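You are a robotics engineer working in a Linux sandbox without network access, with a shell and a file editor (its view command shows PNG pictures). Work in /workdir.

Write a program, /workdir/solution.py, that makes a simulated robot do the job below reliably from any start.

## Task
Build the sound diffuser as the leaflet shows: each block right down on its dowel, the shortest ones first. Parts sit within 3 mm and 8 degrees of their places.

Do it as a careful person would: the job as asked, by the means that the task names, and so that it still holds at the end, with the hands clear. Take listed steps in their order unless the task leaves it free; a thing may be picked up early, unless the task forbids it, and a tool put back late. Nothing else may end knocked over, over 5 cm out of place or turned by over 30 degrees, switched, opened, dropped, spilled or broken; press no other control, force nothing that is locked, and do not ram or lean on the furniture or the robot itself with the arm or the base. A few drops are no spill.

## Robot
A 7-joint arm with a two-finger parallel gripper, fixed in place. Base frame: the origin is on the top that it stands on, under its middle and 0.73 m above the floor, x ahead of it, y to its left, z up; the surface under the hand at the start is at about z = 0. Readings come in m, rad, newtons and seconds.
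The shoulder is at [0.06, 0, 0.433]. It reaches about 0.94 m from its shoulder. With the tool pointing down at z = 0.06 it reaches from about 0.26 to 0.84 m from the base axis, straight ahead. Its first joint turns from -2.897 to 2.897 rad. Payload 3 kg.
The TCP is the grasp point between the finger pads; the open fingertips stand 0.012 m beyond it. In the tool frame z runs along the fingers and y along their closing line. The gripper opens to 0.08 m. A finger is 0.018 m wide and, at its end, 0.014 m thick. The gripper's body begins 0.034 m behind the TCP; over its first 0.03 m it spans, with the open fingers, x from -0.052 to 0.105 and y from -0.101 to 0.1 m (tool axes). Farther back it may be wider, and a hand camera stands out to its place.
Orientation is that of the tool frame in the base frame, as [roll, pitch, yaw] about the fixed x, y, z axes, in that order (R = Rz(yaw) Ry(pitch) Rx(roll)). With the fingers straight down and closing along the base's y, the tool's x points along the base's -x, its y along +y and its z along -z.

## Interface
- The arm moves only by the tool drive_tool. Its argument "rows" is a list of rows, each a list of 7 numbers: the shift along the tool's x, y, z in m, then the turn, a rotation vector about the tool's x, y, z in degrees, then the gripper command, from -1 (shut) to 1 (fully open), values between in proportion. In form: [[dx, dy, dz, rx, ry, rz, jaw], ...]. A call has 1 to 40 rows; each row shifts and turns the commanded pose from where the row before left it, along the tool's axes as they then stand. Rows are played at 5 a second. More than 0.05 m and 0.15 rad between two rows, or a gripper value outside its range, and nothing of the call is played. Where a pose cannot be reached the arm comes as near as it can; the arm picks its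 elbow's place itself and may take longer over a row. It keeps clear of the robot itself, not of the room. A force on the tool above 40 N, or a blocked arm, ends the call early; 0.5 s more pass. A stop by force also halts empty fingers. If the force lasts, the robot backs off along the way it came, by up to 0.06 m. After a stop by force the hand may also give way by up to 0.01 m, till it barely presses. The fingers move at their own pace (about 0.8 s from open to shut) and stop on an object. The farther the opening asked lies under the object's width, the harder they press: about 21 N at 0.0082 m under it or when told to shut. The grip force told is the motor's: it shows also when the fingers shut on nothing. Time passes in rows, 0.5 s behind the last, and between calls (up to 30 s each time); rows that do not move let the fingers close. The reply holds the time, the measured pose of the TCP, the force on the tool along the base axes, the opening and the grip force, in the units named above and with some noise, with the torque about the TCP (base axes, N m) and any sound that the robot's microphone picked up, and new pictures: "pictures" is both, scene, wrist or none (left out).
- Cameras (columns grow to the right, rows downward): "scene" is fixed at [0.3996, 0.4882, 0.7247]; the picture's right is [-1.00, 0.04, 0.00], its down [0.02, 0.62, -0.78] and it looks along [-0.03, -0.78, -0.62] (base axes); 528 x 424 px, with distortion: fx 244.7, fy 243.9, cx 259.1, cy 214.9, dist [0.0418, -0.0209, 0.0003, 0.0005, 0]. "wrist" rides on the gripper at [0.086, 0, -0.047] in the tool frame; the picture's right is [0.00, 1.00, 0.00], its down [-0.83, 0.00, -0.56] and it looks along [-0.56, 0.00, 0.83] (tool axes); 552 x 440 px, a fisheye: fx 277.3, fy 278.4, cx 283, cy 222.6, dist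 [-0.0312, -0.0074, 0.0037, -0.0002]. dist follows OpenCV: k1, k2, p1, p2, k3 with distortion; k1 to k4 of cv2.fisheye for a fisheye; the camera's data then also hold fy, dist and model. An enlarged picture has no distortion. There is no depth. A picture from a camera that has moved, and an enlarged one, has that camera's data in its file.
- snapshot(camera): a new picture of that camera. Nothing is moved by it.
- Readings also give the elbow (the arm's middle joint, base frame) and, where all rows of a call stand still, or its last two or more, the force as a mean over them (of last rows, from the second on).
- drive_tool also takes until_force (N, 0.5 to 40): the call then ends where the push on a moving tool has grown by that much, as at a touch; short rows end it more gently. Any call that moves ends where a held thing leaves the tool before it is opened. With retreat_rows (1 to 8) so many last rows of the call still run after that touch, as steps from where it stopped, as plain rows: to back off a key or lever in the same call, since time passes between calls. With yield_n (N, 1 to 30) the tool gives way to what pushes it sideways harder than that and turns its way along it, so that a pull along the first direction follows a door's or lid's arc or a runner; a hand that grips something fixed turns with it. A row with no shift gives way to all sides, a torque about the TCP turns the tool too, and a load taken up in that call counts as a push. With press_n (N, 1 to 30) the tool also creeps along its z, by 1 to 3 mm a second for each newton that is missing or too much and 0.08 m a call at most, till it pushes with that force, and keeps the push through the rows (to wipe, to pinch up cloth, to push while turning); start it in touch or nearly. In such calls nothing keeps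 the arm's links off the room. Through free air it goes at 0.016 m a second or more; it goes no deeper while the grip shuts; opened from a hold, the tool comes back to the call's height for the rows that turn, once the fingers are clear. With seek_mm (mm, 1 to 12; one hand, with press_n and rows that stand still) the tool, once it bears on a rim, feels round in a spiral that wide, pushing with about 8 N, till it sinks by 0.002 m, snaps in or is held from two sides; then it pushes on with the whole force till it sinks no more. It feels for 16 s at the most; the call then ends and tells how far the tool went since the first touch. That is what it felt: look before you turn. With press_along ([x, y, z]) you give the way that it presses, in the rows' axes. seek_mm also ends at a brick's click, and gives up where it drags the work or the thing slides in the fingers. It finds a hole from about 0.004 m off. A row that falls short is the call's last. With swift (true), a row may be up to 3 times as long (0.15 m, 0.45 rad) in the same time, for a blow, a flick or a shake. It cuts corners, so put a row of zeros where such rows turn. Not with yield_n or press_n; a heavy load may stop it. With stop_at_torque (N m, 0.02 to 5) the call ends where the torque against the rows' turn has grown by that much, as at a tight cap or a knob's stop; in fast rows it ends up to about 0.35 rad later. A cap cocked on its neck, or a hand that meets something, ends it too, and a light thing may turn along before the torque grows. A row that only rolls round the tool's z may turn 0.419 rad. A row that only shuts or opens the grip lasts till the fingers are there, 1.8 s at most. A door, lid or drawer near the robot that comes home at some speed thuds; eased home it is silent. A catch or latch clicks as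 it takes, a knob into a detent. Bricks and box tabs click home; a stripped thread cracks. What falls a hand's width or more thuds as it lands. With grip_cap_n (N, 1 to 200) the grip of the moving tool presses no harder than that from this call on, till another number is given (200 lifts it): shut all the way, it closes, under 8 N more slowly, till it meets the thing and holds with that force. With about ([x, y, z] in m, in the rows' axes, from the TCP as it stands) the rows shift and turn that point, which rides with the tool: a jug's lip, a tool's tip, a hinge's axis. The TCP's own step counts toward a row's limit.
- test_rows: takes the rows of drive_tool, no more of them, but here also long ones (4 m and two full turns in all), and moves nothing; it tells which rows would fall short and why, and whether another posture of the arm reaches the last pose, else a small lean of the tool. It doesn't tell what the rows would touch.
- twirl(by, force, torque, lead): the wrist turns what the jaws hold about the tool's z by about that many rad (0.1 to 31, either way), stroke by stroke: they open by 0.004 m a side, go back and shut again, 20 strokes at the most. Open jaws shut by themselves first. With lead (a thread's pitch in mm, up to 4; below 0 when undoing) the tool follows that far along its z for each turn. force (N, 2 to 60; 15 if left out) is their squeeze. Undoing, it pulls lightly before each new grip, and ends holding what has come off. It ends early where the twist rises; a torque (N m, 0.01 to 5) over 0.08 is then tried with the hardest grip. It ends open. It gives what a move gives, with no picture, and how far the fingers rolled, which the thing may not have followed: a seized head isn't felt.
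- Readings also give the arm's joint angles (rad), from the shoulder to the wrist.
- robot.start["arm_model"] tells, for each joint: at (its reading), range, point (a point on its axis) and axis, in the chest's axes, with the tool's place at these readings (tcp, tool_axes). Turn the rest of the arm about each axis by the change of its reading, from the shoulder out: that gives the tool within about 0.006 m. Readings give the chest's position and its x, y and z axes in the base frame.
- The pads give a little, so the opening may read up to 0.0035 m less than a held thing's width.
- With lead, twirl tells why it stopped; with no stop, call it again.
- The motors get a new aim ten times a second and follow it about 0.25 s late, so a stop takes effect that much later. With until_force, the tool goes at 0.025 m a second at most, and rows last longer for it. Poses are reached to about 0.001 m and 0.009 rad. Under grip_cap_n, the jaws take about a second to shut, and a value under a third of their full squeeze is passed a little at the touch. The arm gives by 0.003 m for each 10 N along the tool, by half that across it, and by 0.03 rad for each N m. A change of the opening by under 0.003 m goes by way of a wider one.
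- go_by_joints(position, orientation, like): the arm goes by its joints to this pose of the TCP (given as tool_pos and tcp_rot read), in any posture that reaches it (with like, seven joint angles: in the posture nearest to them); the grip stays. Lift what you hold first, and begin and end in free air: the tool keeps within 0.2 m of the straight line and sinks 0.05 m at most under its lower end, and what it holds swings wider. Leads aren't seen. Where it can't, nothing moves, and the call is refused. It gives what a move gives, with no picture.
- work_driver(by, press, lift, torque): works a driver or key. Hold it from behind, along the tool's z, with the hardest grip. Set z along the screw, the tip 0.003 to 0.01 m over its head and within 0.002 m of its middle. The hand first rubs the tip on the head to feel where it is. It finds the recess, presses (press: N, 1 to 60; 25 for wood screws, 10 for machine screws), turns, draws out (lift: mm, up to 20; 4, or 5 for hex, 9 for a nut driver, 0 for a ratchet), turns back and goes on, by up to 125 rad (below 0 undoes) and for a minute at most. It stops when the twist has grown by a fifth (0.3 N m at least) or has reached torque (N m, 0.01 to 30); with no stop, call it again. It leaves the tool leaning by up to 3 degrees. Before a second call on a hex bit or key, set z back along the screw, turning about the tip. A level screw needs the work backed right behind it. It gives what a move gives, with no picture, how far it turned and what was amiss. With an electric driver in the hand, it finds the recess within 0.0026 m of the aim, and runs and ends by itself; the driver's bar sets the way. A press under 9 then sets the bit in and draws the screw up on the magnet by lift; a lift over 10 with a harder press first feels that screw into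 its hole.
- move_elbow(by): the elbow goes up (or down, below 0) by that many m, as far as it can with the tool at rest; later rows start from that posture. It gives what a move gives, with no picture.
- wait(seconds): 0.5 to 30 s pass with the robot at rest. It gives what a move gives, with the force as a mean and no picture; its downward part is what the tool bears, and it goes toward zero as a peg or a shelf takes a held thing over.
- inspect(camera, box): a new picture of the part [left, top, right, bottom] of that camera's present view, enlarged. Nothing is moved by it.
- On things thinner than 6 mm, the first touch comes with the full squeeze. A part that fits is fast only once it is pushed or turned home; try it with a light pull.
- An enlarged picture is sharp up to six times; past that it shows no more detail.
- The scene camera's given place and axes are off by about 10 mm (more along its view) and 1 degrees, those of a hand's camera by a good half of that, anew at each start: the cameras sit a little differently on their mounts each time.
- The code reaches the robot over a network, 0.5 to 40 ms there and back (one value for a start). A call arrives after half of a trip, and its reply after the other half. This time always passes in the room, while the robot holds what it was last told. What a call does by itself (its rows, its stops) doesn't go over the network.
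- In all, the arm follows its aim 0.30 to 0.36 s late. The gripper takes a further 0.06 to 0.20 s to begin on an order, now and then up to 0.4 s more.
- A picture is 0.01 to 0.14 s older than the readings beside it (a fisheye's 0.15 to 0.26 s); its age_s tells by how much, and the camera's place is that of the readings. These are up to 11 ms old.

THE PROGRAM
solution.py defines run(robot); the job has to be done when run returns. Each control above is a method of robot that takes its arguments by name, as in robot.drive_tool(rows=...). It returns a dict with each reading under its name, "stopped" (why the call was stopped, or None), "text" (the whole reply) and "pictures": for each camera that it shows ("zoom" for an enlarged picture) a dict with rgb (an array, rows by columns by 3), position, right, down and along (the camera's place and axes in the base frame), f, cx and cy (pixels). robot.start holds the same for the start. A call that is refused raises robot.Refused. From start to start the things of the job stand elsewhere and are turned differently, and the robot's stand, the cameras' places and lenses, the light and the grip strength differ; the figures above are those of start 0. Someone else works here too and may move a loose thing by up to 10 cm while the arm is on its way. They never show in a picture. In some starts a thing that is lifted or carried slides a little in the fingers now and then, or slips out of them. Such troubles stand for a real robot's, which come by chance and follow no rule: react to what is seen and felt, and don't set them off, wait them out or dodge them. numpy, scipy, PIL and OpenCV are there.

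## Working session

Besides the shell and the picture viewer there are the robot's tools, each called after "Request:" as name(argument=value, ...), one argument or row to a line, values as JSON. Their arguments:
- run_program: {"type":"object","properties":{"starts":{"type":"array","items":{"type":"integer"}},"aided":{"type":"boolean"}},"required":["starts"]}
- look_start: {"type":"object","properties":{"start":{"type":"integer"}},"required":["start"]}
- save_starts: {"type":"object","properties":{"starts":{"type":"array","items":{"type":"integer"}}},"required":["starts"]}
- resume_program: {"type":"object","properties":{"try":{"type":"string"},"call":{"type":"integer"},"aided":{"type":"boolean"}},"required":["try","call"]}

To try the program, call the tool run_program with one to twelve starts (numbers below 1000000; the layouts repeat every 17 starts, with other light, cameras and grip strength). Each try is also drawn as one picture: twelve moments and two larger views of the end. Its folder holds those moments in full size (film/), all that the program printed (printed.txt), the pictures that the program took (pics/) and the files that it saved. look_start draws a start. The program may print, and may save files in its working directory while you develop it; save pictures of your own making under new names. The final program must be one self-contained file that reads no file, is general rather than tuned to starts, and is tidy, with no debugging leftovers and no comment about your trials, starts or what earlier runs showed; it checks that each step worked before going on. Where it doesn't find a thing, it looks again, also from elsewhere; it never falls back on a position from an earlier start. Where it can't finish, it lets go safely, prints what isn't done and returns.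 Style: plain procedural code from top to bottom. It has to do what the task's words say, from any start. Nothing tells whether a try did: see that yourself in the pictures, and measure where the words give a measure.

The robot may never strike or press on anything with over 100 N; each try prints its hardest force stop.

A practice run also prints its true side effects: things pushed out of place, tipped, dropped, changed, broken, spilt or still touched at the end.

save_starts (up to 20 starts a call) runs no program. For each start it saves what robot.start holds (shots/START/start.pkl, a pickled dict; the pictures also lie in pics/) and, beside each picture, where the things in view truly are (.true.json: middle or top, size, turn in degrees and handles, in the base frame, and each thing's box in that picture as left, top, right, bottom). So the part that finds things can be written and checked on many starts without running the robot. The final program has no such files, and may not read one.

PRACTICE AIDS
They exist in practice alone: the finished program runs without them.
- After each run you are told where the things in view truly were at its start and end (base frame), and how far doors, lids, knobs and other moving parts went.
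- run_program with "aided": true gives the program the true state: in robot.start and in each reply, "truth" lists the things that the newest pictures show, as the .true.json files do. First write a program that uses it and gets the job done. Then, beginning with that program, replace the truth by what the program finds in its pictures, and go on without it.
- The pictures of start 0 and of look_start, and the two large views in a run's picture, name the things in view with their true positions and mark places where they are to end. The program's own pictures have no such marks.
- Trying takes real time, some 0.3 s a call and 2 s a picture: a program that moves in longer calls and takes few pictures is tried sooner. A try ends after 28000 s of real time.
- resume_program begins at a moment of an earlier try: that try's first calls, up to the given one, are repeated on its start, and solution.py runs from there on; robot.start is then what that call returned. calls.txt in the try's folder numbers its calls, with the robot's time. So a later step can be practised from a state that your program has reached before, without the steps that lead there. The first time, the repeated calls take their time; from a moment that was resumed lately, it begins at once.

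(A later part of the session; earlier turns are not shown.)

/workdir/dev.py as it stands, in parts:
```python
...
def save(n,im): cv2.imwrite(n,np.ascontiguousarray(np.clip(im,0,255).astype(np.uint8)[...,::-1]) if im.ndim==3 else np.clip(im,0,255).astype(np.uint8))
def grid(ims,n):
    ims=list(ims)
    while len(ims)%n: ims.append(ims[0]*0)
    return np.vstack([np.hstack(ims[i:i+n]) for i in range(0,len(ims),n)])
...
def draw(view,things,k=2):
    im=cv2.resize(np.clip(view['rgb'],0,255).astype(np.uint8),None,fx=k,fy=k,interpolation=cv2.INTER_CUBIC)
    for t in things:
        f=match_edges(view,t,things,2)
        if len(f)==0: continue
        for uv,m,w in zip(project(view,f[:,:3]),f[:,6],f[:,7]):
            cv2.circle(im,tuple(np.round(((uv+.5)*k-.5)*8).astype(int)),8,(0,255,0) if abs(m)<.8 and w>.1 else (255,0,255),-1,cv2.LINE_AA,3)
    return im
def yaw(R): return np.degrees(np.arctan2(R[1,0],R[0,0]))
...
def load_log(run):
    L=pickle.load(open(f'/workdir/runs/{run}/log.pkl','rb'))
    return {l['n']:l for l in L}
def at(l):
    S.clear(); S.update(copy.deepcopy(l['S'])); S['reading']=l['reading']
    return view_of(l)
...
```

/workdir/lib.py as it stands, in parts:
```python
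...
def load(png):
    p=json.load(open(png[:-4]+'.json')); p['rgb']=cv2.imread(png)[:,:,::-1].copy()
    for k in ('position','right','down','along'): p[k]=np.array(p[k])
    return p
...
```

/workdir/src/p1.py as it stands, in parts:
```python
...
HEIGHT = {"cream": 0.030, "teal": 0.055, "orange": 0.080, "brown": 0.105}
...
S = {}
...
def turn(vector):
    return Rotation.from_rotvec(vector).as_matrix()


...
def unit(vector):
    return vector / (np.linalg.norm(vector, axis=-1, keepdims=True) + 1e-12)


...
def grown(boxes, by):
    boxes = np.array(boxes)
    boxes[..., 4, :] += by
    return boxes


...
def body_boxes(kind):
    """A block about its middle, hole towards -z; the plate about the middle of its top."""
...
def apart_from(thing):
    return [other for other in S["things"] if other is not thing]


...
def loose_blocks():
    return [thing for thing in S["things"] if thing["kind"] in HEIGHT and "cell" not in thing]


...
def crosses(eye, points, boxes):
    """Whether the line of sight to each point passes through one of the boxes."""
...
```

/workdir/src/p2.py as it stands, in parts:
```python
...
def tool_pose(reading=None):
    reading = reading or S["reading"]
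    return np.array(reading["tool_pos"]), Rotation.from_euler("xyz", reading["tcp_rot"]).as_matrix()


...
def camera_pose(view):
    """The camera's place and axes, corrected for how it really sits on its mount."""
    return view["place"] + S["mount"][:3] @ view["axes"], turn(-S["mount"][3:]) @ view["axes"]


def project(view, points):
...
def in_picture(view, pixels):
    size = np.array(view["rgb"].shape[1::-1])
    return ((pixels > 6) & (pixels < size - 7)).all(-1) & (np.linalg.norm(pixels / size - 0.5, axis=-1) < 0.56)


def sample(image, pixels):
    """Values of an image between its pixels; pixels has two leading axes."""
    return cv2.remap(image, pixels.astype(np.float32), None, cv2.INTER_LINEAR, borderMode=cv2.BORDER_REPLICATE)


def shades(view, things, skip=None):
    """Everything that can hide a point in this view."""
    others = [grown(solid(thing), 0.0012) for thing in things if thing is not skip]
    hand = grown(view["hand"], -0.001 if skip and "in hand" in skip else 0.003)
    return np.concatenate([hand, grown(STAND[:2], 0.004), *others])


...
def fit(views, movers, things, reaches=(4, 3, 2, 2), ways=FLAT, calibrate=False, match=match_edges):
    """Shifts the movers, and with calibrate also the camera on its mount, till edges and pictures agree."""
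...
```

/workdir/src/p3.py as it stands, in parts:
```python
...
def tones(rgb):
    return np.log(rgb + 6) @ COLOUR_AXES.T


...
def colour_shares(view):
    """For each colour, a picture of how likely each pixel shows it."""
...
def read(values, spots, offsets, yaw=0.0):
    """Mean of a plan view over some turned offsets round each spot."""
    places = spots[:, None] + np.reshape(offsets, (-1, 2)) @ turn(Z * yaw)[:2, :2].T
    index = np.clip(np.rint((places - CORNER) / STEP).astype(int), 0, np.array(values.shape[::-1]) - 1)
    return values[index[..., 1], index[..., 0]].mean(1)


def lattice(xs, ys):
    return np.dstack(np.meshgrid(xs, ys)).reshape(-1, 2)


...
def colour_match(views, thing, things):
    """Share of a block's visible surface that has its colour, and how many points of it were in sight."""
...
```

```bash
cd /workdir; for d in runs/018_*; do echo "== $d"; grep -a "Setback\|END\|Not done\|Done\|Error\|STOCK" $d/printed.txt | cut -c1-200; done
```

```text
== runs/018_start0
Setback: a block is no longer where it was.
#126 t=236 STOCK 15 [('cream', [0.268, 0.001, 0.024], 'up 1.00 agrees 0.80', 'err [0.1 1.1 0. ] yaw 0.3 tilt 0/0.0')]
Setback: a block is no longer where it was.
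#288 t=536 STOCK 11 []
#297 t=558 STOCK 11 []
#306 t=583 STOCK 11 []
#315 t=605 STOCK 11 []
#324 t=623 STOCK 10 []
#334 t=649 STOCK 10 []
#343 t=669 STOCK 11 [('cream', [0.302, 0.217, 0.033], 'up 1.00 agrees 0.88', 'err [-0.8  0.1 -0. ] yaw -1.3 tilt 0/0.0')]
#352 t=692 STOCK 11 []
Setback: a cream block is missing.
#361 t=710 STOCK 11 []
#370 t=733 STOCK 11 []
#379 t=755 STOCK 11 []
#388 t=772 STOCK 11 []
#397 t=794 STOCK 11 []
#406 t=815 STOCK 11 []
#415 t=840 STOCK 13 [('orange', [-0.052, -0.397, 0.049], 'up 1.00 agrees 0.67', 'err [-0.1 -0.7  0. ] yaw 0.8 tilt 0/0.0'), ('cream', [-0.265, -0.22, 0.091], 'up -0.73 agrees 0.46', 'err [-511.7 -436.
#424 t=863 STOCK 12 []
Setback: a cream block is missing.
#435 t=892 STOCK 12 []
#444 t=911 STOCK 12 []
#453 t=931 STOCK 12 []
#462 t=950 STOCK 12 []
#471 t=973 STOCK 11 []
#481 t=992 STOCK 10 [('brown', [-0.002, -0.35, 0.062], 'up 1.00 agrees 0.65', 'err [-1.5 -4.9 -0.1] yaw 0.6 tilt 0/4.2')]
#490 t=1012 STOCK 11 [('orange', [-0.052, -0.397, 0.049], 'up 1.00 agrees 0.85', 'err [ 0.3 -0.7  0. ] yaw 0.8 tilt 0/0.0')]
#499 t=1029 STOCK 12 [('brown', [-0.005, -0.443, 0.062], 'up 1.00 agrees 0.75', 'err [-0.8  0.8 -0.5] yaw -0.1 tilt 0/0.0')]
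Setback: a cream block is missing.
#510 t=1053 STOCK 12 []
#519 t=1083 STOCK 13 [('orange', [0.274, 0.302, 0.058], 'up 1.00 agrees 0.84', 'err [-0.   0.1  0. ] yaw 0.6 tilt 0/0.0')]
#528 t=1101 STOCK 13 []
#537 t=1118 STOCK 13 []
#546 t=1135 STOCK 14 [('cream', [0.245, 0.218, 0.033], 'up 1.00 agrees 0.96', 'err [-2.   0.6  0. ] yaw 0.6 tilt 0/0.0')]
#556 t=1154 STOCK 14 []
#566 t=1172 STOCK 14 []
#575 t=1191 STOCK 14 []
Setback: a cream block is missing.
#586 t=1216 STOCK 14 []
#595 t=1235 STOCK 14 []
#604 t=1257 STOCK 14 []
#613 t=1275 STOCK 14 []
#622 t=1292 STOCK 14 []
#633 t=1308 STOCK 15 [('cream', [-0.003, -0.342, 0.175], 'up -0.39 agrees 0.40', 'err [-249.7 -558.6  141.9] yaw -4.0 tilt 0/67.3')]
Setback: a block is no longer where it was.
#648 t=1335 STOCK 14 []
#657 t=1352 STOCK 13 []
#666 t=1368 STOCK 13 []
#675 t=1389 STOCK 13 []
#684 t=1403 STOCK 13 []
#693 t=1419 STOCK 13 []
#702 t=1434 STOCK 14 [('cream', [0.302, 0.217, 0.033], 'up 1.00 agrees 0.85', 'err [-0.9  0.  -0. ] yaw -1.3 tilt 0/0.0')]
#711 t=1452 STOCK 14 []
Setback: a cream block is missing.
#720 t=1470 STOCK 14 []
#729 t=1484 STOCK 14 []
#738 t=1503 STOCK 14 []
#747 t=1524 STOCK 14 []
#756 t=1542 STOCK 14 []
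#767 t=1561 STOCK 14 []
#778 t=1580 STOCK 14 []
#787 t=1598 STOCK 14 []
Not done: 1 cream, 3 orange, 4 brown blocks are not set.
END #787 t=1598 built 7 cpu 309
== runs/018_start1
Setback: a block is no longer where it was.
#285 t=519 STOCK 14 []
#294 t=537 STOCK 15 [('brown', [0.047, -0.393, 0.062], 'up 1.00 agrees 0.74', 'err [-0.2 -0.2 -0.5] yaw -0.1 tilt 0/0.0')]
Setback: a block is no longer where it was.
#333 t=623 STOCK 15 [('brown', [0.047, -0.393, 0.062], 'up 1.00 agrees 0.77', 'err [-0.1  0.1 -0.5] yaw 1.0 tilt 0/0.0')]
Setback: a block is no longer where it was.
#347 t=653 STOCK 15 [('brown', [0.047, -0.393, 0.062], 'up 1.00 agrees 0.75', 'err [-0.2 -0.2 -0.5] yaw 0.4 tilt 0/0.0')]
Setback: a block is no longer where it was.
#361 t=680 STOCK 15 [('brown', [0.047, -0.393, 0.062], 'up 1.00 agrees 0.71', 'err [-0.4 -0.  -0.5] yaw 0.3 tilt 0/0.0')]
Setback: a block is no longer where it was.
#375 t=710 STOCK 15 [('brown', [0.047, -0.393, 0.062], 'up 1.00 agrees 0.78', 'err [-0.3 -0.  -0.5] yaw 0.0 tilt 0/0.0')]
Setback: a block is no longer where it was.
#389 t=736 STOCK 15 [('orange', [-0.05, -0.297, 0.049], 'up 1.00 agrees 0.81', 'err [-0.5  0.   0. ] yaw -0.3 tilt 0/0.0')]
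Setback: a block is no longer where it was.
#403 t=765 STOCK 14 [('brown', [0.047, -0.393, 0.062], 'up 1.00 agrees 0.77', 'err [-0.1  0.1 -0.5] yaw 1.0 tilt 0/0.0')]
#412 t=784 STOCK 13 []
#421 t=798 STOCK 13 []
#430 t=816 STOCK 13 []
#441 t=838 STOCK 13 []
#451 t=857 STOCK 13 []
#460 t=881 STOCK 13 []
#469 t=900 STOCK 13 []
Setback: a cream block is missing.
#478 t=921 STOCK 13 []
#487 t=938 STOCK 14 [('cream', [0.273, 0.243, 0.033], 'up 1.00 agrees 0.86', 'err [ 0.3  0.1 -0. ] yaw 0.5 tilt 0/0.0')]
#496 t=954 STOCK 14 []
#505 t=972 STOCK 14 []
#514 t=990 STOCK 13 []
#524 t=1009 STOCK 13 []
#533 t=1023 STOCK 13 []
#542 t=1040 STOCK 13 []
Not done: 2 cream, 2 orange, 4 brown blocks are not set.
END #542 t=1040 built 7 cpu 156
== runs/018_start10
Setback: a block is no longer where it was.
#252 t=460 STOCK 15 [('brown', [-0.005, -0.444, 0.062], 'up 1.00 agrees 0.62', 'err [-0.6 -0.1 -0.5] yaw -0.7 tilt 0/0.0')]
Setback: a block is no longer where it was.
#267 t=494 STOCK 15 [('brown', [-0.004, -0.444, 0.062], 'up 1.00 agrees 0.76', 'err [-0.4  0.1 -0.5] yaw -0.8 tilt 0/0.0')]
Setback: a block is no longer where it was.
#306 t=571 STOCK 14 [('brown', [0.046, -0.393, 0.062], 'up 1.00 agrees 0.67', 'err [-0.5 -0.  -0.5] yaw 0.2 tilt 0/0.0')]
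#315 t=585 STOCK 12 []
#324 t=603 STOCK 12 []
#333 t=626 STOCK 13 [('orange', [0.002, -0.247, 0.049], 'up 1.00 agrees 0.78', 'err [ 1.2 -0.6  0. ] yaw -0.1 tilt 0/0.0')]
#343 t=649 STOCK 13 []
#352 t=667 STOCK 13 []
#361 t=688 STOCK 14 [('cream', [0.392, 0.246, 0.033], 'up 1.00 agrees 0.80', 'err [ 0.6 -0.  -0. ] yaw -0.3 tilt 0/0.0')]
#370 t=712 STOCK 14 [('cream', [0.278, 0.245, 0.033], 'up 1.00 agrees 0.79', 'err [-0.2  0.2 -0. ] yaw -0.9 tilt 0/0.0')]
Setback: a cream block is missing.
#379 t=732 STOCK 14 []
#388 t=748 STOCK 14 []
#397 t=769 STOCK 14 []
#406 t=791 STOCK 13 []
#415 t=810 STOCK 12 []
#425 t=831 STOCK 12 []
#434 t=853 STOCK 12 []
#443 t=876 STOCK 11 []
Setback: a cream block is missing.
#453 t=902 STOCK 12 [('cream', [0.278, 0.245, 0.033], 'up 1.00 agrees 0.84', 'err [-0.1  0.2 -0. ] yaw -0.9 tilt 0/0.0')]
#462 t=926 STOCK 12 []
#471 t=943 STOCK 12 []
#480 t=959 STOCK 12 []
#489 t=977 STOCK 12 [('orange', [0.003, -0.243, 0.051], 'up -0.99 agrees 0.68', 'err [2.4 3.5 1.8] yaw -1.1 tilt 0/5.8')]
#499 t=996 STOCK 11 []
#508 t=1017 STOCK 14 [('brown', [-0.002, -0.345, 0.062], 'up 1.00 agrees 0.77', 'err [-0.6  0.  -0.5] yaw 0.7 tilt 0/0.0'), ('orange', [-0.053, -0.396, 0.049], 'up 1.00 agrees 0.83', 'err [-0.9  0.2  
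#517 t=1037 STOCK 13 []
Setback: a cream block is missing.
#529 t=1061 STOCK 13 []
#538 t=1079 STOCK 14 [('cream', [0.278, 0.245, 0.033], 'up 1.00 agrees 0.81', 'err [ 0.   0.3 -0. ] yaw -0.9 tilt 0/0.0')]
#547 t=1093 STOCK 14 []
#556 t=1110 STOCK 14 []
#565 t=1128 STOCK 14 [('cream', [0.275, 0.273, 0.048], 'up 0.77 agrees 0.47', 'err [-3.5 27.7 15.4] yaw -30.9 tilt 0/39.5')]
#574 t=1144 STOCK 14 []
#583 t=1158 STOCK 14 []
#592 t=1177 STOCK 14 []
Setback: no block can be gripped.
Setback: no block can be gripped.
Setback: no block can be gripped.
Setback: no block can be gripped.
Setback: no block can be gripped.
Setback: no block can be gripped.
Not done: 2 cream, 3 orange, 4 brown blocks are not set.
END #592 t=1177 built 6 cpu 320
== runs/018_start2
Setback: a block is no longer where it was.
#249 t=459 STOCK 13 []
#258 t=480 STOCK 14 [('brown', [-0.021, -0.451, 0.062], 'up 1.00 agrees 0.68', 'err [-0.2 -0.1 -0.5] yaw 0.3 tilt 0/0.0')]
#267 t=499 STOCK 14 []
#276 t=517 STOCK 14 []
#285 t=534 STOCK 14 []
#296 t=554 STOCK 14 []
#305 t=577 STOCK 13 []
#314 t=594 STOCK 14 [('cream', [0.274, 0.247, 0.033], 'up 1.00 agrees 0.81', 'err [ 0.2 -0.8 -0. ] yaw 0.2 tilt 0/0.0')]
Setback: a cream block is missing.
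#323 t=612 STOCK 14 []
#332 t=632 STOCK 14 []
#341 t=656 STOCK 14 []
#350 t=676 STOCK 14 []
#359 t=693 STOCK 13 [('brown', [0.059, -0.283, 0.076], 'up 1.00 agrees 0.49', 'err [ 9.4 10.6 13.7] yaw 5.3 tilt 0/3.7')]
#370 t=714 STOCK 14 [('cream', [-0.031, -0.346, 0.176], 'up 0.83 agrees 0.40', 'err [-304.8 -594.1  143. ] yaw -1.4 tilt 0/33.7')]
#379 t=730 STOCK 11 []
#388 t=759 STOCK 12 [('orange', [-0.004, -0.251, 0.056], 'up 0.88 agrees 0.40', 'err [-4.8 -4.8  7.5] yaw -0.9 tilt 0/28.9')]
Setback: a cream block is missing.
#399 t=788 STOCK 12 []
#408 t=810 STOCK 12 []
#417 t=832 STOCK 12 []
#426 t=855 STOCK 12 []
#435 t=876 STOCK 11 []
#446 t=899 STOCK 12 [('brown', [-0.023, -0.365, 0.088], 'up 0.49 agrees 0.43', 'err [-21.8 -19.8  26.3] yaw -3.8 tilt 0/60.5')]
#456 t=918 STOCK 12 [('orange', [-0.052, -0.396, 0.049], 'up 1.00 agrees 0.77', 'err [-0.2 -0.2  0. ] yaw 0.7 tilt 0/0.0')]
#465 t=939 STOCK 11 []
Setback: a cream block is missing.
#476 t=966 STOCK 12 [('cream', [0.274, 0.247, 0.033], 'up 1.00 agrees 0.81', 'err [ 0.  -0.6 -0. ] yaw 0.3 tilt 0/0.0')]
#485 t=987 STOCK 12 []
#494 t=1007 STOCK 12 []
#503 t=1025 STOCK 12 []
#512 t=1043 STOCK 11 []
#523 t=1068 STOCK 12 [('orange', [0.002, -0.246, 0.049], 'up 1.00 agrees 0.86', 'err [ 0.8 -0.5  0. ] yaw 0.2 tilt 0/0.0')]
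#532 t=1085 STOCK 14 [('brown', [-0.001, -0.345, 0.062], 'up 1.00 agrees 0.70', 'err [-0.3 -0.  -0.5] yaw 1.1 tilt 0/0.0'), ('orange', [-0.052, -0.396, 0.049], 'up 1.00 agrees 0.74', 'err [-0.2 -0.1  
#541 t=1107 STOCK 14 []
Setback: a cream block is missing.
#553 t=1129 STOCK 14 []
#562 t=1147 STOCK 14 []
#571 t=1169 STOCK 14 []
#580 t=1186 STOCK 13 []
#589 t=1204 STOCK 13 []
#598 t=1225 STOCK 12 []
#607 t=1242 STOCK 14 [('brown', [-0.001, -0.345, 0.062], 'up 1.00 agrees 0.66', 'err [-0.4 -0.2 -0.5] yaw 0.9 tilt 0/0.0'), ('orange', [-0.052, -0.396, 0.049], 'up 1.00 agrees 0.73', 'err [-0.2 -0.4  
#616 t=1262 STOCK 14 []
Setback: a cream block is missing.
#628 t=1286 STOCK 14 []
#637 t=1306 STOCK 14 []
#646 t=1324 STOCK 14 []
#655 t=1343 STOCK 14 []
#665 t=1364 STOCK 15 [('cream', [0.227, -0.279, 0.187], 'up 0.23 agrees 0.41', 'err [ -47.  -526.5  153.9] yaw 4.5 tilt 0/76.4')]
Setback: no block can be gripped.
Setback: no block can be gripped.
Not done: 1 cream, 4 orange, 4 brown blocks are not set.
END #665 t=1364 built 6 cpu 284
== runs/018_start3
Setback: no clear route was found.
Setback: no clear route was found.
#498 t=971 STOCK 13 []
#507 t=987 STOCK 11 []
#516 t=1008 STOCK 10 []
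#525 t=1030 STOCK 9 []
#534 t=1076 STOCK 9 []
#543 t=1123 STOCK 10 [('brown', [0.246, 0.228, 0.067], 'up 1.00 agrees 0.52', 'err [-1.6 11.1 -4.2] yaw -0.7 tilt 0/0.8'), ('teal', [0.207, 0.267, 0.033], 'up 1.00 agrees 0.46', 'err [-12.5  21.6 -13.
#552 t=1167 STOCK 10 []
#561 t=1208 STOCK 10 []
#570 t=1258 STOCK 10 []
Setback: the plate cannot be found.
#583 t=1293 STOCK 9 [('orange', [0.359, 0.274, 0.058], 'up 1.00 agrees 0.72', 'err [-1.5  1.5 -0. ] yaw 1.0 tilt 0/0.0'), ('cream', [0.388, 0.247, 0.033], 'up 1.00 agrees 0.80', 'err [-0.7  1.7 -0. ] 
#592 t=1338 STOCK 9 []
#601 t=1380 STOCK 9 []
#610 t=1425 STOCK 9 []
#619 t=1466 STOCK 6 [('brown', [0.233, 0.247, 0.057], 'up 1.00 agrees 0.43', 'err [-14.9  30.2 -13.7] yaw -30.9 tilt 0/1.0')]
#628 t=1512 STOCK 6 []
#637 t=1560 STOCK 6 []
#646 t=1606 STOCK 6 []
Setback: the plate cannot be found.
#657 t=1646 STOCK 4 [('teal', [0.36, 0.218, 0.045], 'up 1.00 agrees 0.42', 'err [-0.5  1.9 -0.5] yaw 1.0 tilt 0/0.0'), ('cream', [0.388, 0.247, 0.033], 'up 1.00 agrees 0.79', 'err [-0.7  1.7 -0. ] yaw
#666 t=1692 STOCK 3 []
#675 t=1740 STOCK -1 []
#684 t=1785 STOCK 1 [('brown', [0.304, 0.331, 0.07], 'up -1.00 agrees 0.45', 'err [-1.5  0.7 -0.5] yaw 0.0 tilt 0/0.0'), ('teal', [0.36, 0.218, 0.045], 'up 1.00 agrees 0.57', 'err [-0.5  1.9 -0.5] yaw
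#693 t=1805 STOCK 1 [('orange', [0.305, 0.16, 0.058], 'up 1.00 agrees 0.94', 'err [ 0.9  0.4 -0. ] yaw 1.0 tilt 0/0.0')]
#715 t=1865 STOCK 1 []
#724 t=1910 STOCK 1 []
#733 t=1953 STOCK 1 []
Setback: the plate cannot be found.
#744 t=2000 STOCK -1 []
#753 t=2043 STOCK -1 []
#762 t=2067 STOCK -1 []
#771 t=2089 STOCK 1 [('teal', [0.36, 0.218, 0.045], 'up 1.00 agrees 0.52', 'err [-0.5  1.9 -0.5] yaw 1.0 tilt 0/0.0'), ('cream', [0.388, 0.247, 0.033], 'up 1.00 agrees 0.80', 'err [-0.7  1.7 -0. ] yaw
#780 t=2114 STOCK -1 []
#790 t=2156 STOCK 1 [('orange', [0.304, 0.163, 0.058], 'up 1.00 agrees 0.85', 'err [-0.  3. -0.] yaw -0.1 tilt 0/0.0'), ('teal', [0.21, 0.312, 0.01], 'up -0.73 agrees 0.54', 'err [ -8.8  67.5 -36.4] y
#799 t=2182 STOCK 1 []
#808 t=2202 STOCK 1 []
Setback: the plate cannot be found.
#820 t=2228 STOCK -1 []
#829 t=2254 STOCK -1 []
#838 t=2281 STOCK -1 []
#847 t=2308 STOCK 0 [('teal', [0.36, 0.218, 0.045], 'up 1.00 agrees 0.56', 'err [-0.5  1.9 -0.5] yaw 1.0 tilt 0/0.0')]
#856 t=2335 STOCK 0 [('cream', [0.432, 0.155, 0.204], 'up 0.03 agrees 0.40', 'err [ 43.3 -90.2 170.6] yaw -37.4 tilt 0/88.5')]
#866 t=2379 STOCK 3 [('brown', [0.227, 0.155, 0.102], 'up 0.99 agrees 0.52', 'err [-20.7 -62.4  31. ] yaw 13.7 tilt 0/7.6'), ('orange', [0.382, 0.287, 0.028], 'up 0.03 agrees 0.58', 'err [ 77.9  13.  
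#875 t=2406 STOCK 3 []
#884 t=2425 STOCK 3 []
Setback: the plate cannot be found.
#896 t=2450 STOCK -1 []
#905 t=2477 STOCK -1 []
#914 t=2503 STOCK -1 []
#923 t=2528 STOCK 1 [('teal', [0.36, 0.218, 0.045], 'up 1.00 agrees 0.51', 'err [-0.5  1.9 -0.5] yaw 1.0 tilt 0/0.0'), ('cream', [0.391, 0.244, 0.028], 'up -0.00 agrees 0.48', 'err [ 2.1 -1.3 -5. ] ya
#932 t=2552 STOCK 0 [('orange', [0.303, 0.161, 0.058], 'up -1.00 agrees 0.94', 'err [-0.5  1.  -0. ] yaw -0.0 tilt 0/0.0')]
#944 t=2601 STOCK 0 []
#954 t=2622 STOCK 1 [('cream', [-0.173, -0.443, 0.179], 'up 0.05 agrees 0.44', 'err [-448.8 -687.6  145.8] yaw 41.2 tilt 0/87.3')]
#963 t=2644 STOCK 0 []
Setback: the plate cannot be found.
#972 t=2664 STOCK 0 []
#981 t=2681 STOCK 0 []
#990 t=2703 STOCK 0 []
#999 t=2725 STOCK 0 []
#1008 t=2746 STOCK 1 [('brown', [0.324, 0.25, 0.087], 'up 0.21 agrees 0.40', 'err [-8.9  4.6 16. ] yaw 27.8 tilt 0/77.6')]
#1017 t=2770 STOCK 2 [('brown', [0.247, 0.216, 0.07], 'up 1.00 agrees 0.80', 'err [-0.6 -1.1 -0.5] yaw 0.0 tilt 0/0.0')]
#1026 t=2791 STOCK 4 [('brown', [0.302, 0.33, 0.07], 'up 1.00 agrees 0.44', 'err [-3.1  0.  -0.5] yaw 1.0 tilt 0/0.0'), ('teal', [0.36, 0.218, 0.045], 'up 1.00 agrees 0.42', 'err [-0.5  1.9 -0.5] yaw 
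#1035 t=2839 STOCK 1 []
Setback: the plate cannot be found.
#1044 t=2888 STOCK 0 []
#1053 t=2934 STOCK -1 []
#1062 t=2979 STOCK -1 []
#1071 t=3006 STOCK 1 [('teal', [0.36, 0.218, 0.045], 'up 1.00 agrees 0.54', 'err [-0.5  1.9 -0.5] yaw 1.0 tilt 0/0.0'), ('cream', [0.394, 0.236, 0.042], 'up -0.21 agrees 0.51', 'err [ 5.3 -8.5  8.7] y
#1080 t=3028 STOCK 1 [('orange', [0.305, 0.16, 0.058], 'up 1.00 agrees 0.89', 'err [ 0.9  0.4 -0. ] yaw 1.0 tilt 0/0.0'), ('cream', [0.229, -0.25, 0.206], 'up 0.12 agrees 0.40', 'err [ -46.5 -495.2  1
#1092 t=3074 STOCK 3 [('brown', [0.244, 0.218, 0.062], 'up -0.85 agrees 0.58', 'err [-4.2  1.3 -8.8] yaw 8.9 tilt 0/31.3'), ('teal', [0.209, 0.269, 0.026], 'up -0.81 agrees 0.40', 'err [ -9.8  23.8 -1
#1103 t=3122 STOCK 3 []
#1112 t=3172 STOCK 2 []
Setback: the plate cannot be found.
#1124 t=3214 STOCK 2 []
#1138 t=3264 STOCK 3 [('brown', [0.263, 0.07, 0.152], 'up 0.14 agrees 0.43', 'err [ -68.9 -118.2   80.6] yaw 32.0 tilt 0/81.8')]
#1148 t=3308 STOCK 2 [('brown', [0.244, 0.223, 0.066], 'up 0.98 agrees 0.47', 'err [-3.6  6.5 -4.9] yaw 2.0 tilt 0/10.7')]
#1157 t=3350 STOCK 2 []
#1167 t=3397 STOCK 2 []
#1177 t=3444 STOCK 3 [('teal', [0.36, 0.218, 0.045], 'up 1.00 agrees 0.46', 'err [-0.5  1.9 -0.5] yaw 1.0 tilt 0/0.0'), ('cream', [0.39, 0.245, 0.034], 'up 0.95 agrees 0.48', 'err [ 0.7 -0.2  1.1] yaw
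#1190 t=3495 STOCK 3 []
#1202 t=3542 STOCK -1 []
Setback: the plate cannot be found.
#1211 t=3592 STOCK 0 [('cream', [0.388, 0.247, 0.033], 'up 1.00 agrees 0.51', 'err [-0.7  1.7 -0. ] yaw 1.0 tilt 0/0.0')]
#1220 t=3619 STOCK 1 [('teal', [0.36, 0.218, 0.045], 'up 1.00 agrees 0.44', 'err [-0.5  1.9 -0.5] yaw 1.0 tilt 0/0.0')]
#1229 t=3662 STOCK -1 []
#1238 t=3706 STOCK 1 [('teal', [0.36, 0.218, 0.045], 'up 1.00 agrees 0.52', 'err [-0.5  1.9 -0.5] yaw 1.0 tilt 0/0.0'), ('cream', [0.39, 0.246, 0.033], 'up -0.22 agrees 0.57', 'err [ 0.8  0.5 -0.3] ya
#1247 t=3730 STOCK 1 [('brown', [0.338, 0.206, 0.102], 'up 0.50 agrees 0.43', 'err [ 5.8 17.7 30.6] yaw -29.3 tilt 0/60.2'), ('orange', [0.305, 0.16, 0.058], 'up 1.00 agrees 0.97', 'err [ 0.9  0.4 -0.
#1256 t=3772 STOCK 2 [('brown', [0.245, 0.214, 0.068], 'up 0.99 agrees 0.70', 'err [-2.5 -3.4 -3.1] yaw 1.1 tilt 0/8.2')]
#1265 t=3820 STOCK 2 []
#1274 t=3863 STOCK 2 []
Setback: the plate cannot be found.
#1286 t=3911 STOCK -1 []
#1295 t=3962 STOCK -1 []
#1304 t=3984 STOCK -1 []
#1313 t=4006 STOCK 1 [('teal', [0.36, 0.218, 0.045], 'up 1.00 agrees 0.51', 'err [-0.5  1.9 -0.5] yaw 1.0 tilt 0/0.0'), ('cream', [0.388, 0.243, 0.032], 'up -0.19 agrees 0.58', 'err [-0.6 -1.8 -0.5] y
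#1322 t=4026 STOCK 1 [('brown', [0.247, 0.216, 0.07], 'up 1.00 agrees 0.68', 'err [-0.6 -1.1 -0.5] yaw 0.0 tilt 0/0.0'), ('orange', [0.305, 0.16, 0.058], 'up 1.00 agrees 0.88', 'err [ 0.9  0.4 -0. ] y
#1333 t=4077 STOCK 1 []
#1342 t=4122 STOCK 1 []
#1351 t=4165 STOCK 1 []
Setback: the plate cannot be found.
#1362 t=4205 STOCK -1 []
#1371 t=4250 STOCK 0 [('cream', [0.388, 0.247, 0.033], 'up 1.00 agrees 0.54', 'err [-0.7  1.7 -0. ] yaw 1.0 tilt 0/0.0')]
#1380 t=4276 STOCK -1 []
#1389 t=4322 STOCK 2 [('orange', [0.305, 0.16, 0.058], 'up 1.00 agrees 0.73', 'err [ 0.9  0.4 -0. ] yaw 1.0 tilt 0/0.0'), ('teal', [0.36, 0.218, 0.045], 'up 1.00 agrees 0.48', 'err [-0.5  1.9 -0.5] ya
#1398 t=4339 STOCK 0 []
#1411 t=4388 STOCK 0 []
#1420 t=4436 STOCK 0 []
#1429 t=4482 STOCK 0 []
Setback: the plate cannot be found.
#1440 t=4513 STOCK 0 [('cream', [0.388, 0.247, 0.033], 'up 1.00 agrees 0.54', 'err [-0.7  1.7 -0. ] yaw 1.0 tilt 0/0.0')]
#1449 t=4562 STOCK -1 []
#1458 t=4608 STOCK -1 []
#1467 t=4629 STOCK 1 [('teal', [0.36, 0.218, 0.045], 'up 1.00 agrees 0.42', 'err [-0.5  1.9 -0.5] yaw 1.0 tilt 0/0.0'), ('cream', [0.388, 0.247, 0.033], 'up 1.00 agrees 0.69', 'err [-0.7  1.7 -0. ] ya
#1476 t=4651 STOCK 1 [('brown', [0.328, 0.198, 0.11], 'up 0.40 agrees 0.46', 'err [-3.6 10.5 38.7] yaw -37.7 tilt 0/66.5'), ('orange', [0.305, 0.16, 0.058], 'up 1.00 agrees 0.96', 'err [ 0.9  0.4 -0. 
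#1486 t=4694 STOCK 1 [('brown', [0.245, 0.228, 0.07], 'up -0.72 agrees 0.59', 'err [-3.4 10.6 -1.4] yaw -5.5 tilt 0/43.9')]
#1495 t=4738 STOCK 1 []
#1504 t=4786 STOCK 1 []
Setback: the plate cannot be found.
Not done: 3 cream, 4 teal, 3 orange, 4 brown blocks are not set.
END #1504 t=4786 built 1 cpu 3473
== runs/018_start4
Setback: a block is no longer where it was.
#298 t=541 STOCK 15 [('brown', [-0.002, -0.345, 0.062], 'up 1.00 agrees 0.77', 'err [-0.7  0.  -0.5] yaw 0.9 tilt 0/0.0')]
Setback: a block is no longer where it was.
#312 t=569 STOCK 14 []
#321 t=590 STOCK 15 [('brown', [-0.001, -0.345, 0.062], 'up 1.00 agrees 0.69', 'err [-0.2 -0.2 -0.5] yaw 0.2 tilt 0/0.0')]
Setback: no clear route was found.
Setback: the brown block would not go on to its dowel.
Setback: no clear route was found.
Setback: no clear route was found.
Setback: no clear route was found.
Setback: no clear route was found.
Setback: no clear route was found.
Setback: no clear route was found.
Setback: no clear route was found.
Setback: no clear route was found.
Setback: no clear route was found.
Setback: no clear route was found.
Setback: no clear route was found.
Setback: no clear route was found.
Not done: 1 brown blocks are not set.
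END #725 t=1548 built 14 cpu 418
== runs/018_start7
Setback: the plate part slipped out of the fingers.
#59 t=113 STOCK 15 [('plate', [0.172, -0.189, 0.039], 'up 1.00 agrees 0.71', 'err [ 0.5 -0.2  0.8] yaw -0.1 tilt 0/0.1')]
Setback: the hand met something on its way.
#75 t=146 STOCK 15 []
Setback: the plate met something on its way out.
Setback: the plate met something on its way out.
Setback: the plate has no way out.
Setback: the plate has no way out.
Setback: the plate has no way out.
Setback: the plate has no way out.
Setback: the plate has no way out.
Setback: the plate has no way out.
Setback: the plate has no way out.
Not done: 3 cream, 4 teal, 4 orange, 4 brown blocks are not set.
END #101 t=210 built 0 cpu 43
== runs/018_start8
Setback: the plate part slipped out of the fingers.
#61 t=116 STOCK 15 [('plate', [0.158, -0.184, 0.027], 'up 1.00 agrees 0.70', 'err [ 0.3 -0.3  1. ] yaw 0.1 tilt 0/0.0')]
Setback: the teal part slipped out of the fingers.
#190 t=366 STOCK 15 [('teal', [0.368, 0.031, 0.036], 'up 1.00 agrees 0.79', 'err [-0.2  0.4 -0.5] yaw 0.1 tilt 0/0.0')]
Setback: a block is no longer where it was.
#284 t=536 STOCK 15 [('brown', [-0.004, -0.444, 0.062], 'up 1.00 agrees 0.67', 'err [-0.1 -0.2 -0.5] yaw 0.0 tilt 0/0.0')]
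Setback: a block is no longer where it was.
#331 t=627 STOCK 15 [('brown', [0.047, -0.393, 0.062], 'up 1.00 agrees 0.78', 'err [-0.4  0.2 -0.5] yaw 0.7 tilt 0/0.0')]
Setback: a block is no longer where it was.
#345 t=654 STOCK 15 [('brown', [0.046, -0.393, 0.062], 'up 1.00 agrees 0.82', 'err [-0.5 -0.1 -0.5] yaw 0.7 tilt 0/0.0')]
Setback: a block is no longer where it was.
#359 t=686 STOCK 15 [('brown', [0.047, -0.393, 0.062], 'up 1.00 agrees 0.70', 'err [-0.1 -0.1 -0.5] yaw 0.6 tilt 0/0.0')]
Setback: a block is no longer where it was.
#373 t=711 STOCK 14 [('brown', [0.047, -0.393, 0.062], 'up 1.00 agrees 0.74', 'err [-0.1  0.1 -0.5] yaw 0.3 tilt 0/0.0')]
#382 t=736 STOCK 14 []
#391 t=752 STOCK 14 []
#400 t=770 STOCK 14 []
#409 t=791 STOCK 14 []
#419 t=814 STOCK 14 []
#428 t=831 STOCK 13 []
#437 t=854 STOCK 13 []
Setback: a cream block is missing.
#446 t=870 STOCK 14 [('cream', [0.276, 0.244, 0.033], 'up 1.00 agrees 0.86', 'err [-0.1 -0.9 -0. ] yaw 0.8 tilt 0/0.0')]
#455 t=889 STOCK 14 []
#464 t=908 STOCK 14 []
#473 t=923 STOCK 12 []
#482 t=945 STOCK 12 []
#492 t=964 STOCK 12 [('brown', [0.004, -0.341, 0.062], 'up -1.00 agrees 0.41', 'err [ 4.8  3.6 -0.5] yaw 22.8 tilt 0/0.0')]
#501 t=980 STOCK 14 [('orange', [-0.052, -0.396, 0.049], 'up 1.00 agrees 0.87', 'err [-0.3 -0.3  0. ] yaw 0.6 tilt 0/0.0'), ('cream', [-0.145, -0.424, 0.205], 'up 0.10 agrees 0.51', 'err [-421.  -668.
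#513 t=1001 STOCK 13 []
Setback: a cream block is missing.
#525 t=1028 STOCK 14 [('cream', [0.276, 0.244, 0.033], 'up 1.00 agrees 0.83', 'err [-0.2 -0.8 -0. ] yaw 0.8 tilt 0/0.0')]
#534 t=1044 STOCK 14 []
#543 t=1061 STOCK 14 []
#552 t=1079 STOCK 14 []
#561 t=1094 STOCK 13 []
#572 t=1115 STOCK 14 [('cream', [0.27, 0.262, 0.044], 'up -0.45 agrees 0.56', 'err [-6.4 17.3 11.2] yaw 2.8 tilt 0/63.3')]
#581 t=1131 STOCK 14 []
#590 t=1151 STOCK 14 []
Setback: no block can be gripped.
Setback: no block can be gripped.
Not done: 2 cream, 3 orange, 4 brown blocks are not set.
END #605 t=1209 built 6 cpu 223
```

```bash
cd /workdir; cat > t27.py <<'E'
PARTS=['p1','p2','p3','p4','p5','p6']
exec(open('dev.py').read())
import re
ims=[]
for s in (0,1,2,4,8,10):
    L=load_log(f'018_start{s}')
    txt=open(f'runs/018_start{s}/printed.txt').read().split('\n')
    k=0
    for i,line in enumerate(txt):
        if 'PICK' in line and any('forget' in x for x in txt[i+1:i+4]) and k<2:
            n0=int(line.split()[0][1:]); n=min(x for x in L if x>n0)
            v=at(L[n]); p,_=tool_pose()
            for b in loose_blocks():
                if np.linalg.norm(b['p']-p)<0.2:
                    t=dict(b); fit([v],[t],apart_from(b),(8,5,3,2)); sh,pts=colour_match([v],t,apart_from(b))
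                    if (pts>=6 and sh<0.45) or (t['seen']>=40 and t['agrees']<0.2):
                        print(s,n,b['kind'],'share %.2f pts %d seen %d agrees %.2f moved'%(sh,pts,t['seen'],t['agrees']),(t['p']-b['p'])*1000,'unfitted %.2f %d'%colour_match([v],b,apart_from(b)))
                        im=draw(v,[b]+apart_from(b)[:0],1); ims.append(im)
            k+=1
save('v/a.png',cv2.resize(grid(ims[:9],3),None,fx=.85,fy=.85))
E
python t27.py
```

```text
0 115 cream share 0.01 pts 10 seen 48 agrees 0.21 moved [ 5.02 -1.99  0.  ] unfitted 0.03 12
0 278 brown share 0.15 pts 6 seen 20 agrees 0.82 moved [-1.05 -4.81  0.  ] unfitted 0.17 6
0 278 brown share 0.40 pts 14 seen 41 agrees 0.68 moved [ 1.66 -1.66  0.  ] unfitted 0.41 12
1 275 brown share 0.23 pts 6 seen 26 agrees 0.84 moved [ 3.18 -2.23  0.  ] unfitted 0.31 6
1 323 brown share 0.20 pts 6 seen 26 agrees 0.86 moved [ 1.64 -0.84  0.  ] unfitted 0.22 6
2 239 brown share 0.41 pts 14 seen 55 agrees 0.83 moved [ 1.56 -1.79  0.  ] unfitted 0.37 15
4 288 brown share 0.36 pts 12 seen 40 agrees 0.58 moved [ 2.12 -1.84  0.  ] unfitted 0.45 12
4 302 brown share 0.36 pts 12 seen 40 agrees 0.59 moved [ 1.22 -1.38  0.  ] unfitted 0.31 12
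8 274 brown share 0.41 pts 9 seen 27 agrees 0.57 moved [ 2.65 -1.4   0.  ] unfitted 0.44 9
8 321 brown share 0.21 pts 6 seen 17 agrees 0.78 moved [ 2.94 -2.06  0.  ] unfitted 0.34 6
10 242 brown share 0.40 pts 9 seen 37 agrees 0.65 moved [ 2.04 -2.78  0.  ] unfitted 0.45 9
10 256 brown share 0.42 pts 9 seen 36 agrees 0.61 moved [ 1.41 -2.02  0.  ] unfitted 0.47 9
```

View /workdir/v/a.png

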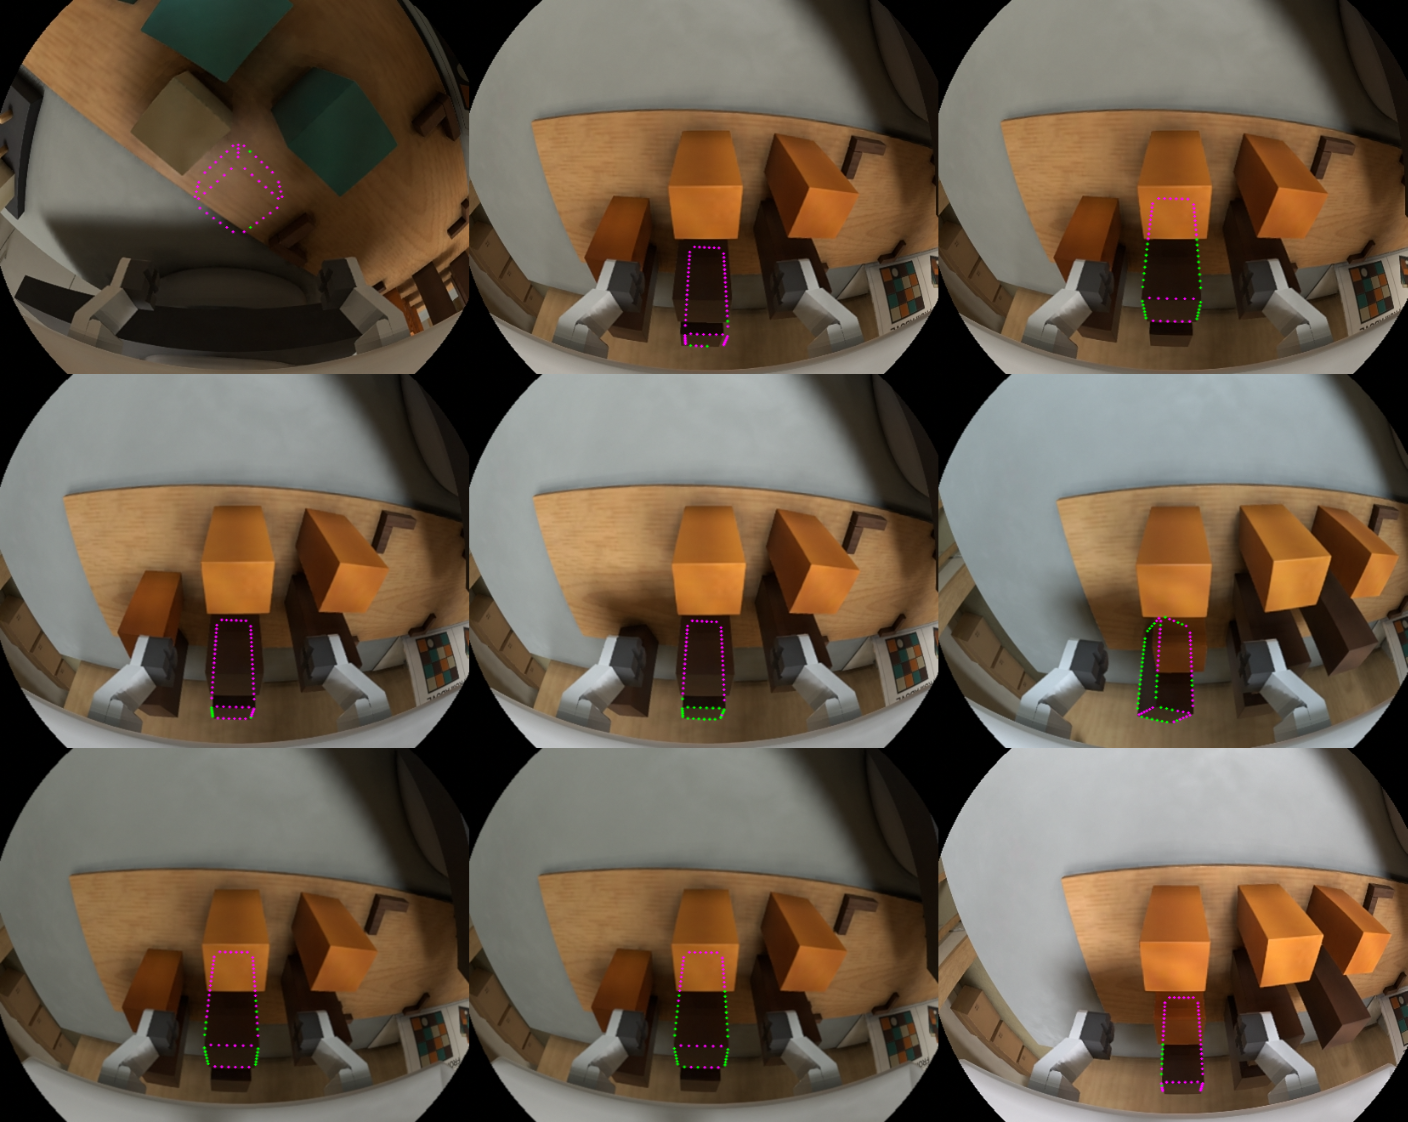

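```bash
cd /workdir; cat > ds.py <<'E'
# labelled views: for every snapshot the best known true state
PARTS=['p1','p2','p3','p4','p5','p6']
exec(open('dev.py').read())
import sys
for run in sys.argv[1:]:
    L=load_log(run); ns=sorted(L)
    txt=open(f'runs/{run}/printed.txt').read()
    truths=[(n,t) for n in ns for t in L[n]['truth'] or []]
    last=None; out=[]; dead=False
    good=lambda s:len(s['things'])==17 and s['surveyed'] and s['doubt'] is None and not any('hole unseen' in t for t in s['things'])
    picks=[int(l.split()[0][1:]) for l in txt.split('\n') if ' PICK ' in l or ' SEAT ' in l]
    seats=[int(l.split()[0][1:]) for l in txt.split('\n') if ' SEAT ' in l]
    for n in ns:
        s=L[n]['S']
        if not s['surveyed']: continue
        if good(s) and (n<max(seats,default=0)+40 or last is None): last=copy.deepcopy(s)
        if last is None: continue
        w=copy.deepcopy(last)
        if w['held'] and not s['held']: continue
        for b in w['things']:
            if 'in hand' in b or b['kind']=='leaflet': continue
            c=[t for m,t in truths if abs(m-n)<150 and b['kind'] in t['name']]
            if c:
                t=min(c,key=lambda t:np.linalg.norm(np.array(t['centre'])-b['p'])); d=np.linalg.norm(np.array(t['centre'])[:2]-b['p'][:2])
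                if 0.0013<d<0.009: b['p']=np.r_[t['centre'][:2],b['p'][2]]; b['R']=turn(Z*np.radians((t['yaw']-yaw(b['R'])+45)%90-45))@b['R']
        ok=all(min(np.linalg.norm(np.array(t['centre'])-b['p']) for b in w['things'])<0.006 for t in L[n]['truth'] if 'block' in t['name'])
        out.append(dict(n=n,pic=L[n]['pic'],reading=L[n]['reading'],S=w,ok=ok,stock=not good(s) ,truth=L[n]['truth'],pick=any(0<n-m and not any(m<k<n for k in ns) for m in picks if m not in seats)))
    pickle.dump(out[:190],open(f'runs/{run}/ds.pkl','wb')); print(run,len(out),sum(o['ok'] for o in out),sum(o['pick'] for o in out),len(out[-1]['S']['built']))
E
python ds.py 018_start{0,1,2,3,4,8,10}; grep -a -n "SEAT\|Setback" runs/018_start3/printed.txt | sed -n '12,19p' | cut -c1-100; grep -a -c SEAT runs/018_start3/printed.txt; grep -a "^ *707\|^ *70[3-6]" runs/018_start4/calls.txt | cut -c1-300
```

```text
018_start0 202 198 11 8
018_start1 111 111 16 9
018_start2 167 167 8 7
018_start3 374 367 17 15
018_start4 79 79 19 14
018_start8 131 131 14 8
018_start10 137 137 11 8
127:Setback: no clear route was found.
136:#330 t=633 SEAT (3, 3)
145:Setback: no clear route was found.
154:#353 t=690 SEAT (3, 3)
163:#374 t=738 SEAT (0, 0)
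176:#405 t=798 SEAT (1, 2)
188:#428 t=847 SEAT (2, 3)
199:#454 t=902 SEAT (3, 1)
17
```

```bash
cd /workdir; cat > t28.py <<'E'
PARTS=['p1','p2','p3','p4','p5','p6']
exec(open('dev.py').read())
rng=np.random.default_rng(0)
px={k:[] for k in HEIGHT}
for s in (0,1,2,3,4,8,10):
    D=[d for d in pickle.load(open(f'runs/018_start{s}/ds.pkl','rb')) if d['ok']]
    for d in D[::2]:
        v=at(d); eye=camera_pose(v)[0]; tone=tones(v['smooth'])-S['grey']
        for b in S['things']:
            if b['kind'] in HEIGHT and np.linalg.norm(b['p']-eye)<0.36:
                half=body_boxes(b['kind'])[0,4]; face=lattice([-.6,0,.6],[-.6,0,.6])
                local=np.concatenate([np.insert(face,a,e,1) for a in range(3) for e in (-1,1)])
                pts=b['p']+(local*half)@b['R'].T; nr=np.trunc(local)@b['R'].T; uv=project(v,pts)
                k=in_picture(v,uv)&((unit(eye-pts)*nr).sum(1)>.3)&~crosses(eye,pts,grown(shades(v,S['things'],b),.002))
                if k.any(): px[b['kind']].append(np.c_[sample(tone,uv[None])[0,k],sample(colour_shares(v)[b['kind']],uv[None])[0,k],np.full(k.sum(),'cell' in b),np.full(k.sum(),s)])
px={k:np.concatenate(x) for k,x in px.items()}
pickle.dump(px,open('px.pkl','wb'))
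for k,x in px.items():
    print(k,len(x))
    for lo,hi in ((-3,-2),(-2,-1.6),(-1.6,-1.2),(-1.2,-.8),(-.8,-.4),(-.4,0),(0,.4),(.4,2)):
        for c in (0,1):
            y=x[(x[:,2]>lo)&(x[:,2]<=hi)&(x[:,4]==c)]
            if len(y)>30: print('  ',lo,hi,'built' if c else 'loose',len(y),np.median(y[:,:2],0),((np.percentile(y[:,:2],84,0)-np.percentile(y[:,:2],16,0))/2).round(3).tolist(),'share %.2f'%y[:,3].mean())
E
time python t28.py
```

```text
cream 7162
   -0.8 -0.4 loose 141 [ 0.48 -0.01] [0.089, 0.039] share 0.25
   -0.8 -0.4 built 570 [ 0.31 -0.05] [0.091, 0.027] share 0.21
   -0.4 0 loose 538 [ 0.46 -0.01] [0.11, 0.021] share 0.62
   -0.4 0 built 1115 [ 0.32 -0.03] [0.09, 0.025] share 0.54
   0 0.4 loose 537 [ 0.36 -0.02] [0.086, 0.012] share 0.82
   0 0.4 built 1008 [ 0.31 -0.02] [0.105, 0.017] share 0.65
   0.4 2 loose 625 [ 0.25 -0.03] [0.046, 0.008] share 0.93
   0.4 2 built 2600 [ 0.18 -0.03] [0.04, 0.009] share 0.75
teal 9711
   -1.6 -1.2 built 87 [-0.04 -0.46] [0.117, 0.111] share 0.94
   -1.2 -0.8 loose 233 [ 0.09 -0.4 ] [0.089, 0.104] share 0.98
   -1.2 -0.8 built 697 [-0.05 -0.47] [0.077, 0.103] share 0.99
   -0.8 -0.4 loose 885 [ 0.02 -0.43] [0.083, 0.098] share 0.99
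   -0.8 -0.4 built 2119 [-0.05 -0.47] [0.095, 0.088] share 1.00
   -0.4 0 loose 584 [-0.12 -0.49] [0.079, 0.076] share 1.00
   -0.4 0 built 1393 [-0.15 -0.51] [0.088, 0.086] share 1.00
   0 0.4 loose 259 [-0.2  -0.54] [0.041, 0.07] share 0.99
   0 0.4 built 1579 [-0.21 -0.53] [0.05, 0.101] share 0.99
   0.4 2 built 1836 [-0.16 -0.4 ] [0.047, 0.104] share 0.94
orange 7672
   -1.6 -1.2 loose 35 [1.2  0.26] [0.097, 0.064] share 0.69
   -1.6 -1.2 built 32 [0.71 0.19] [0.186, 0.091] share 0.14
   -1.2 -0.8 loose 379 [1.21 0.2 ] [0.144, 0.038] share 0.93
   -1.2 -0.8 built 159 [0.8  0.19] [0.18, 0.04] share 0.31
   -0.8 -0.4 loose 981 [1.13 0.17] [0.183, 0.058] share 0.85
   -0.8 -0.4 built 554 [0.95 0.16] [0.243, 0.05] share 0.59
   -0.4 0 loose 619 [1.05 0.13] [0.156, 0.068] share 0.87
   -0.4 0 built 519 [0.96 0.14] [0.177, 0.047] share 0.71
   0 0.4 loose 995 [1.04 0.09] [0.07, 0.047] share 0.99
   0 0.4 built 496 [0.93 0.13] [0.145, 0.054] share 0.87
   0.4 2 loose 2018 [0.75 0.14] [0.22, 0.057] share 0.64
   0.4 2 built 884 [0.63 0.15] [0.202, 0.042] share 0.49
brown 7857
   -1.6 -1.2 loose 435 [0.7 0.2] [0.088, 0.052] share 0.83
   -1.6 -1.2 built 76 [0.52 0.16] [0.154, 0.069] share 0.63
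   -1.2 -0.8 loose 1612 [0.61 0.15] [0.099, 0.037] share 0.80
   -1.2 -0.8 built 255 [0.46 0.14] [0.129, 0.05] share 0.67
   -0.8 -0.4 loose 1413 [0.53 0.15] [0.075, 0.036] share 0.77
   -0.8 -0.4 built 307 [0.41 0.13] [0.107, 0.025] share 0.74
   -0.4 0 loose 1683 [0.36 0.16] [0.056, 0.016] share 0.96
   -0.4 0 built 260 [0.32 0.15] [0.047, 0.017] share 0.91
   0 0.4 loose 936 [0.22 0.13] [0.102, 0.033] share 0.58
   0 0.4 built 469 [0.23 0.13] [0.072, 0.027] share 0.62
   0.4 2 loose 233 [0.09 0.07] [0.026, 0.016] share 0.01
   0.4 2 built 143 [0.1  0.07] [0.031, 0.022] share 0.03
real	0m33.943s
user	0m33.716s
sys	0m0.400s
```

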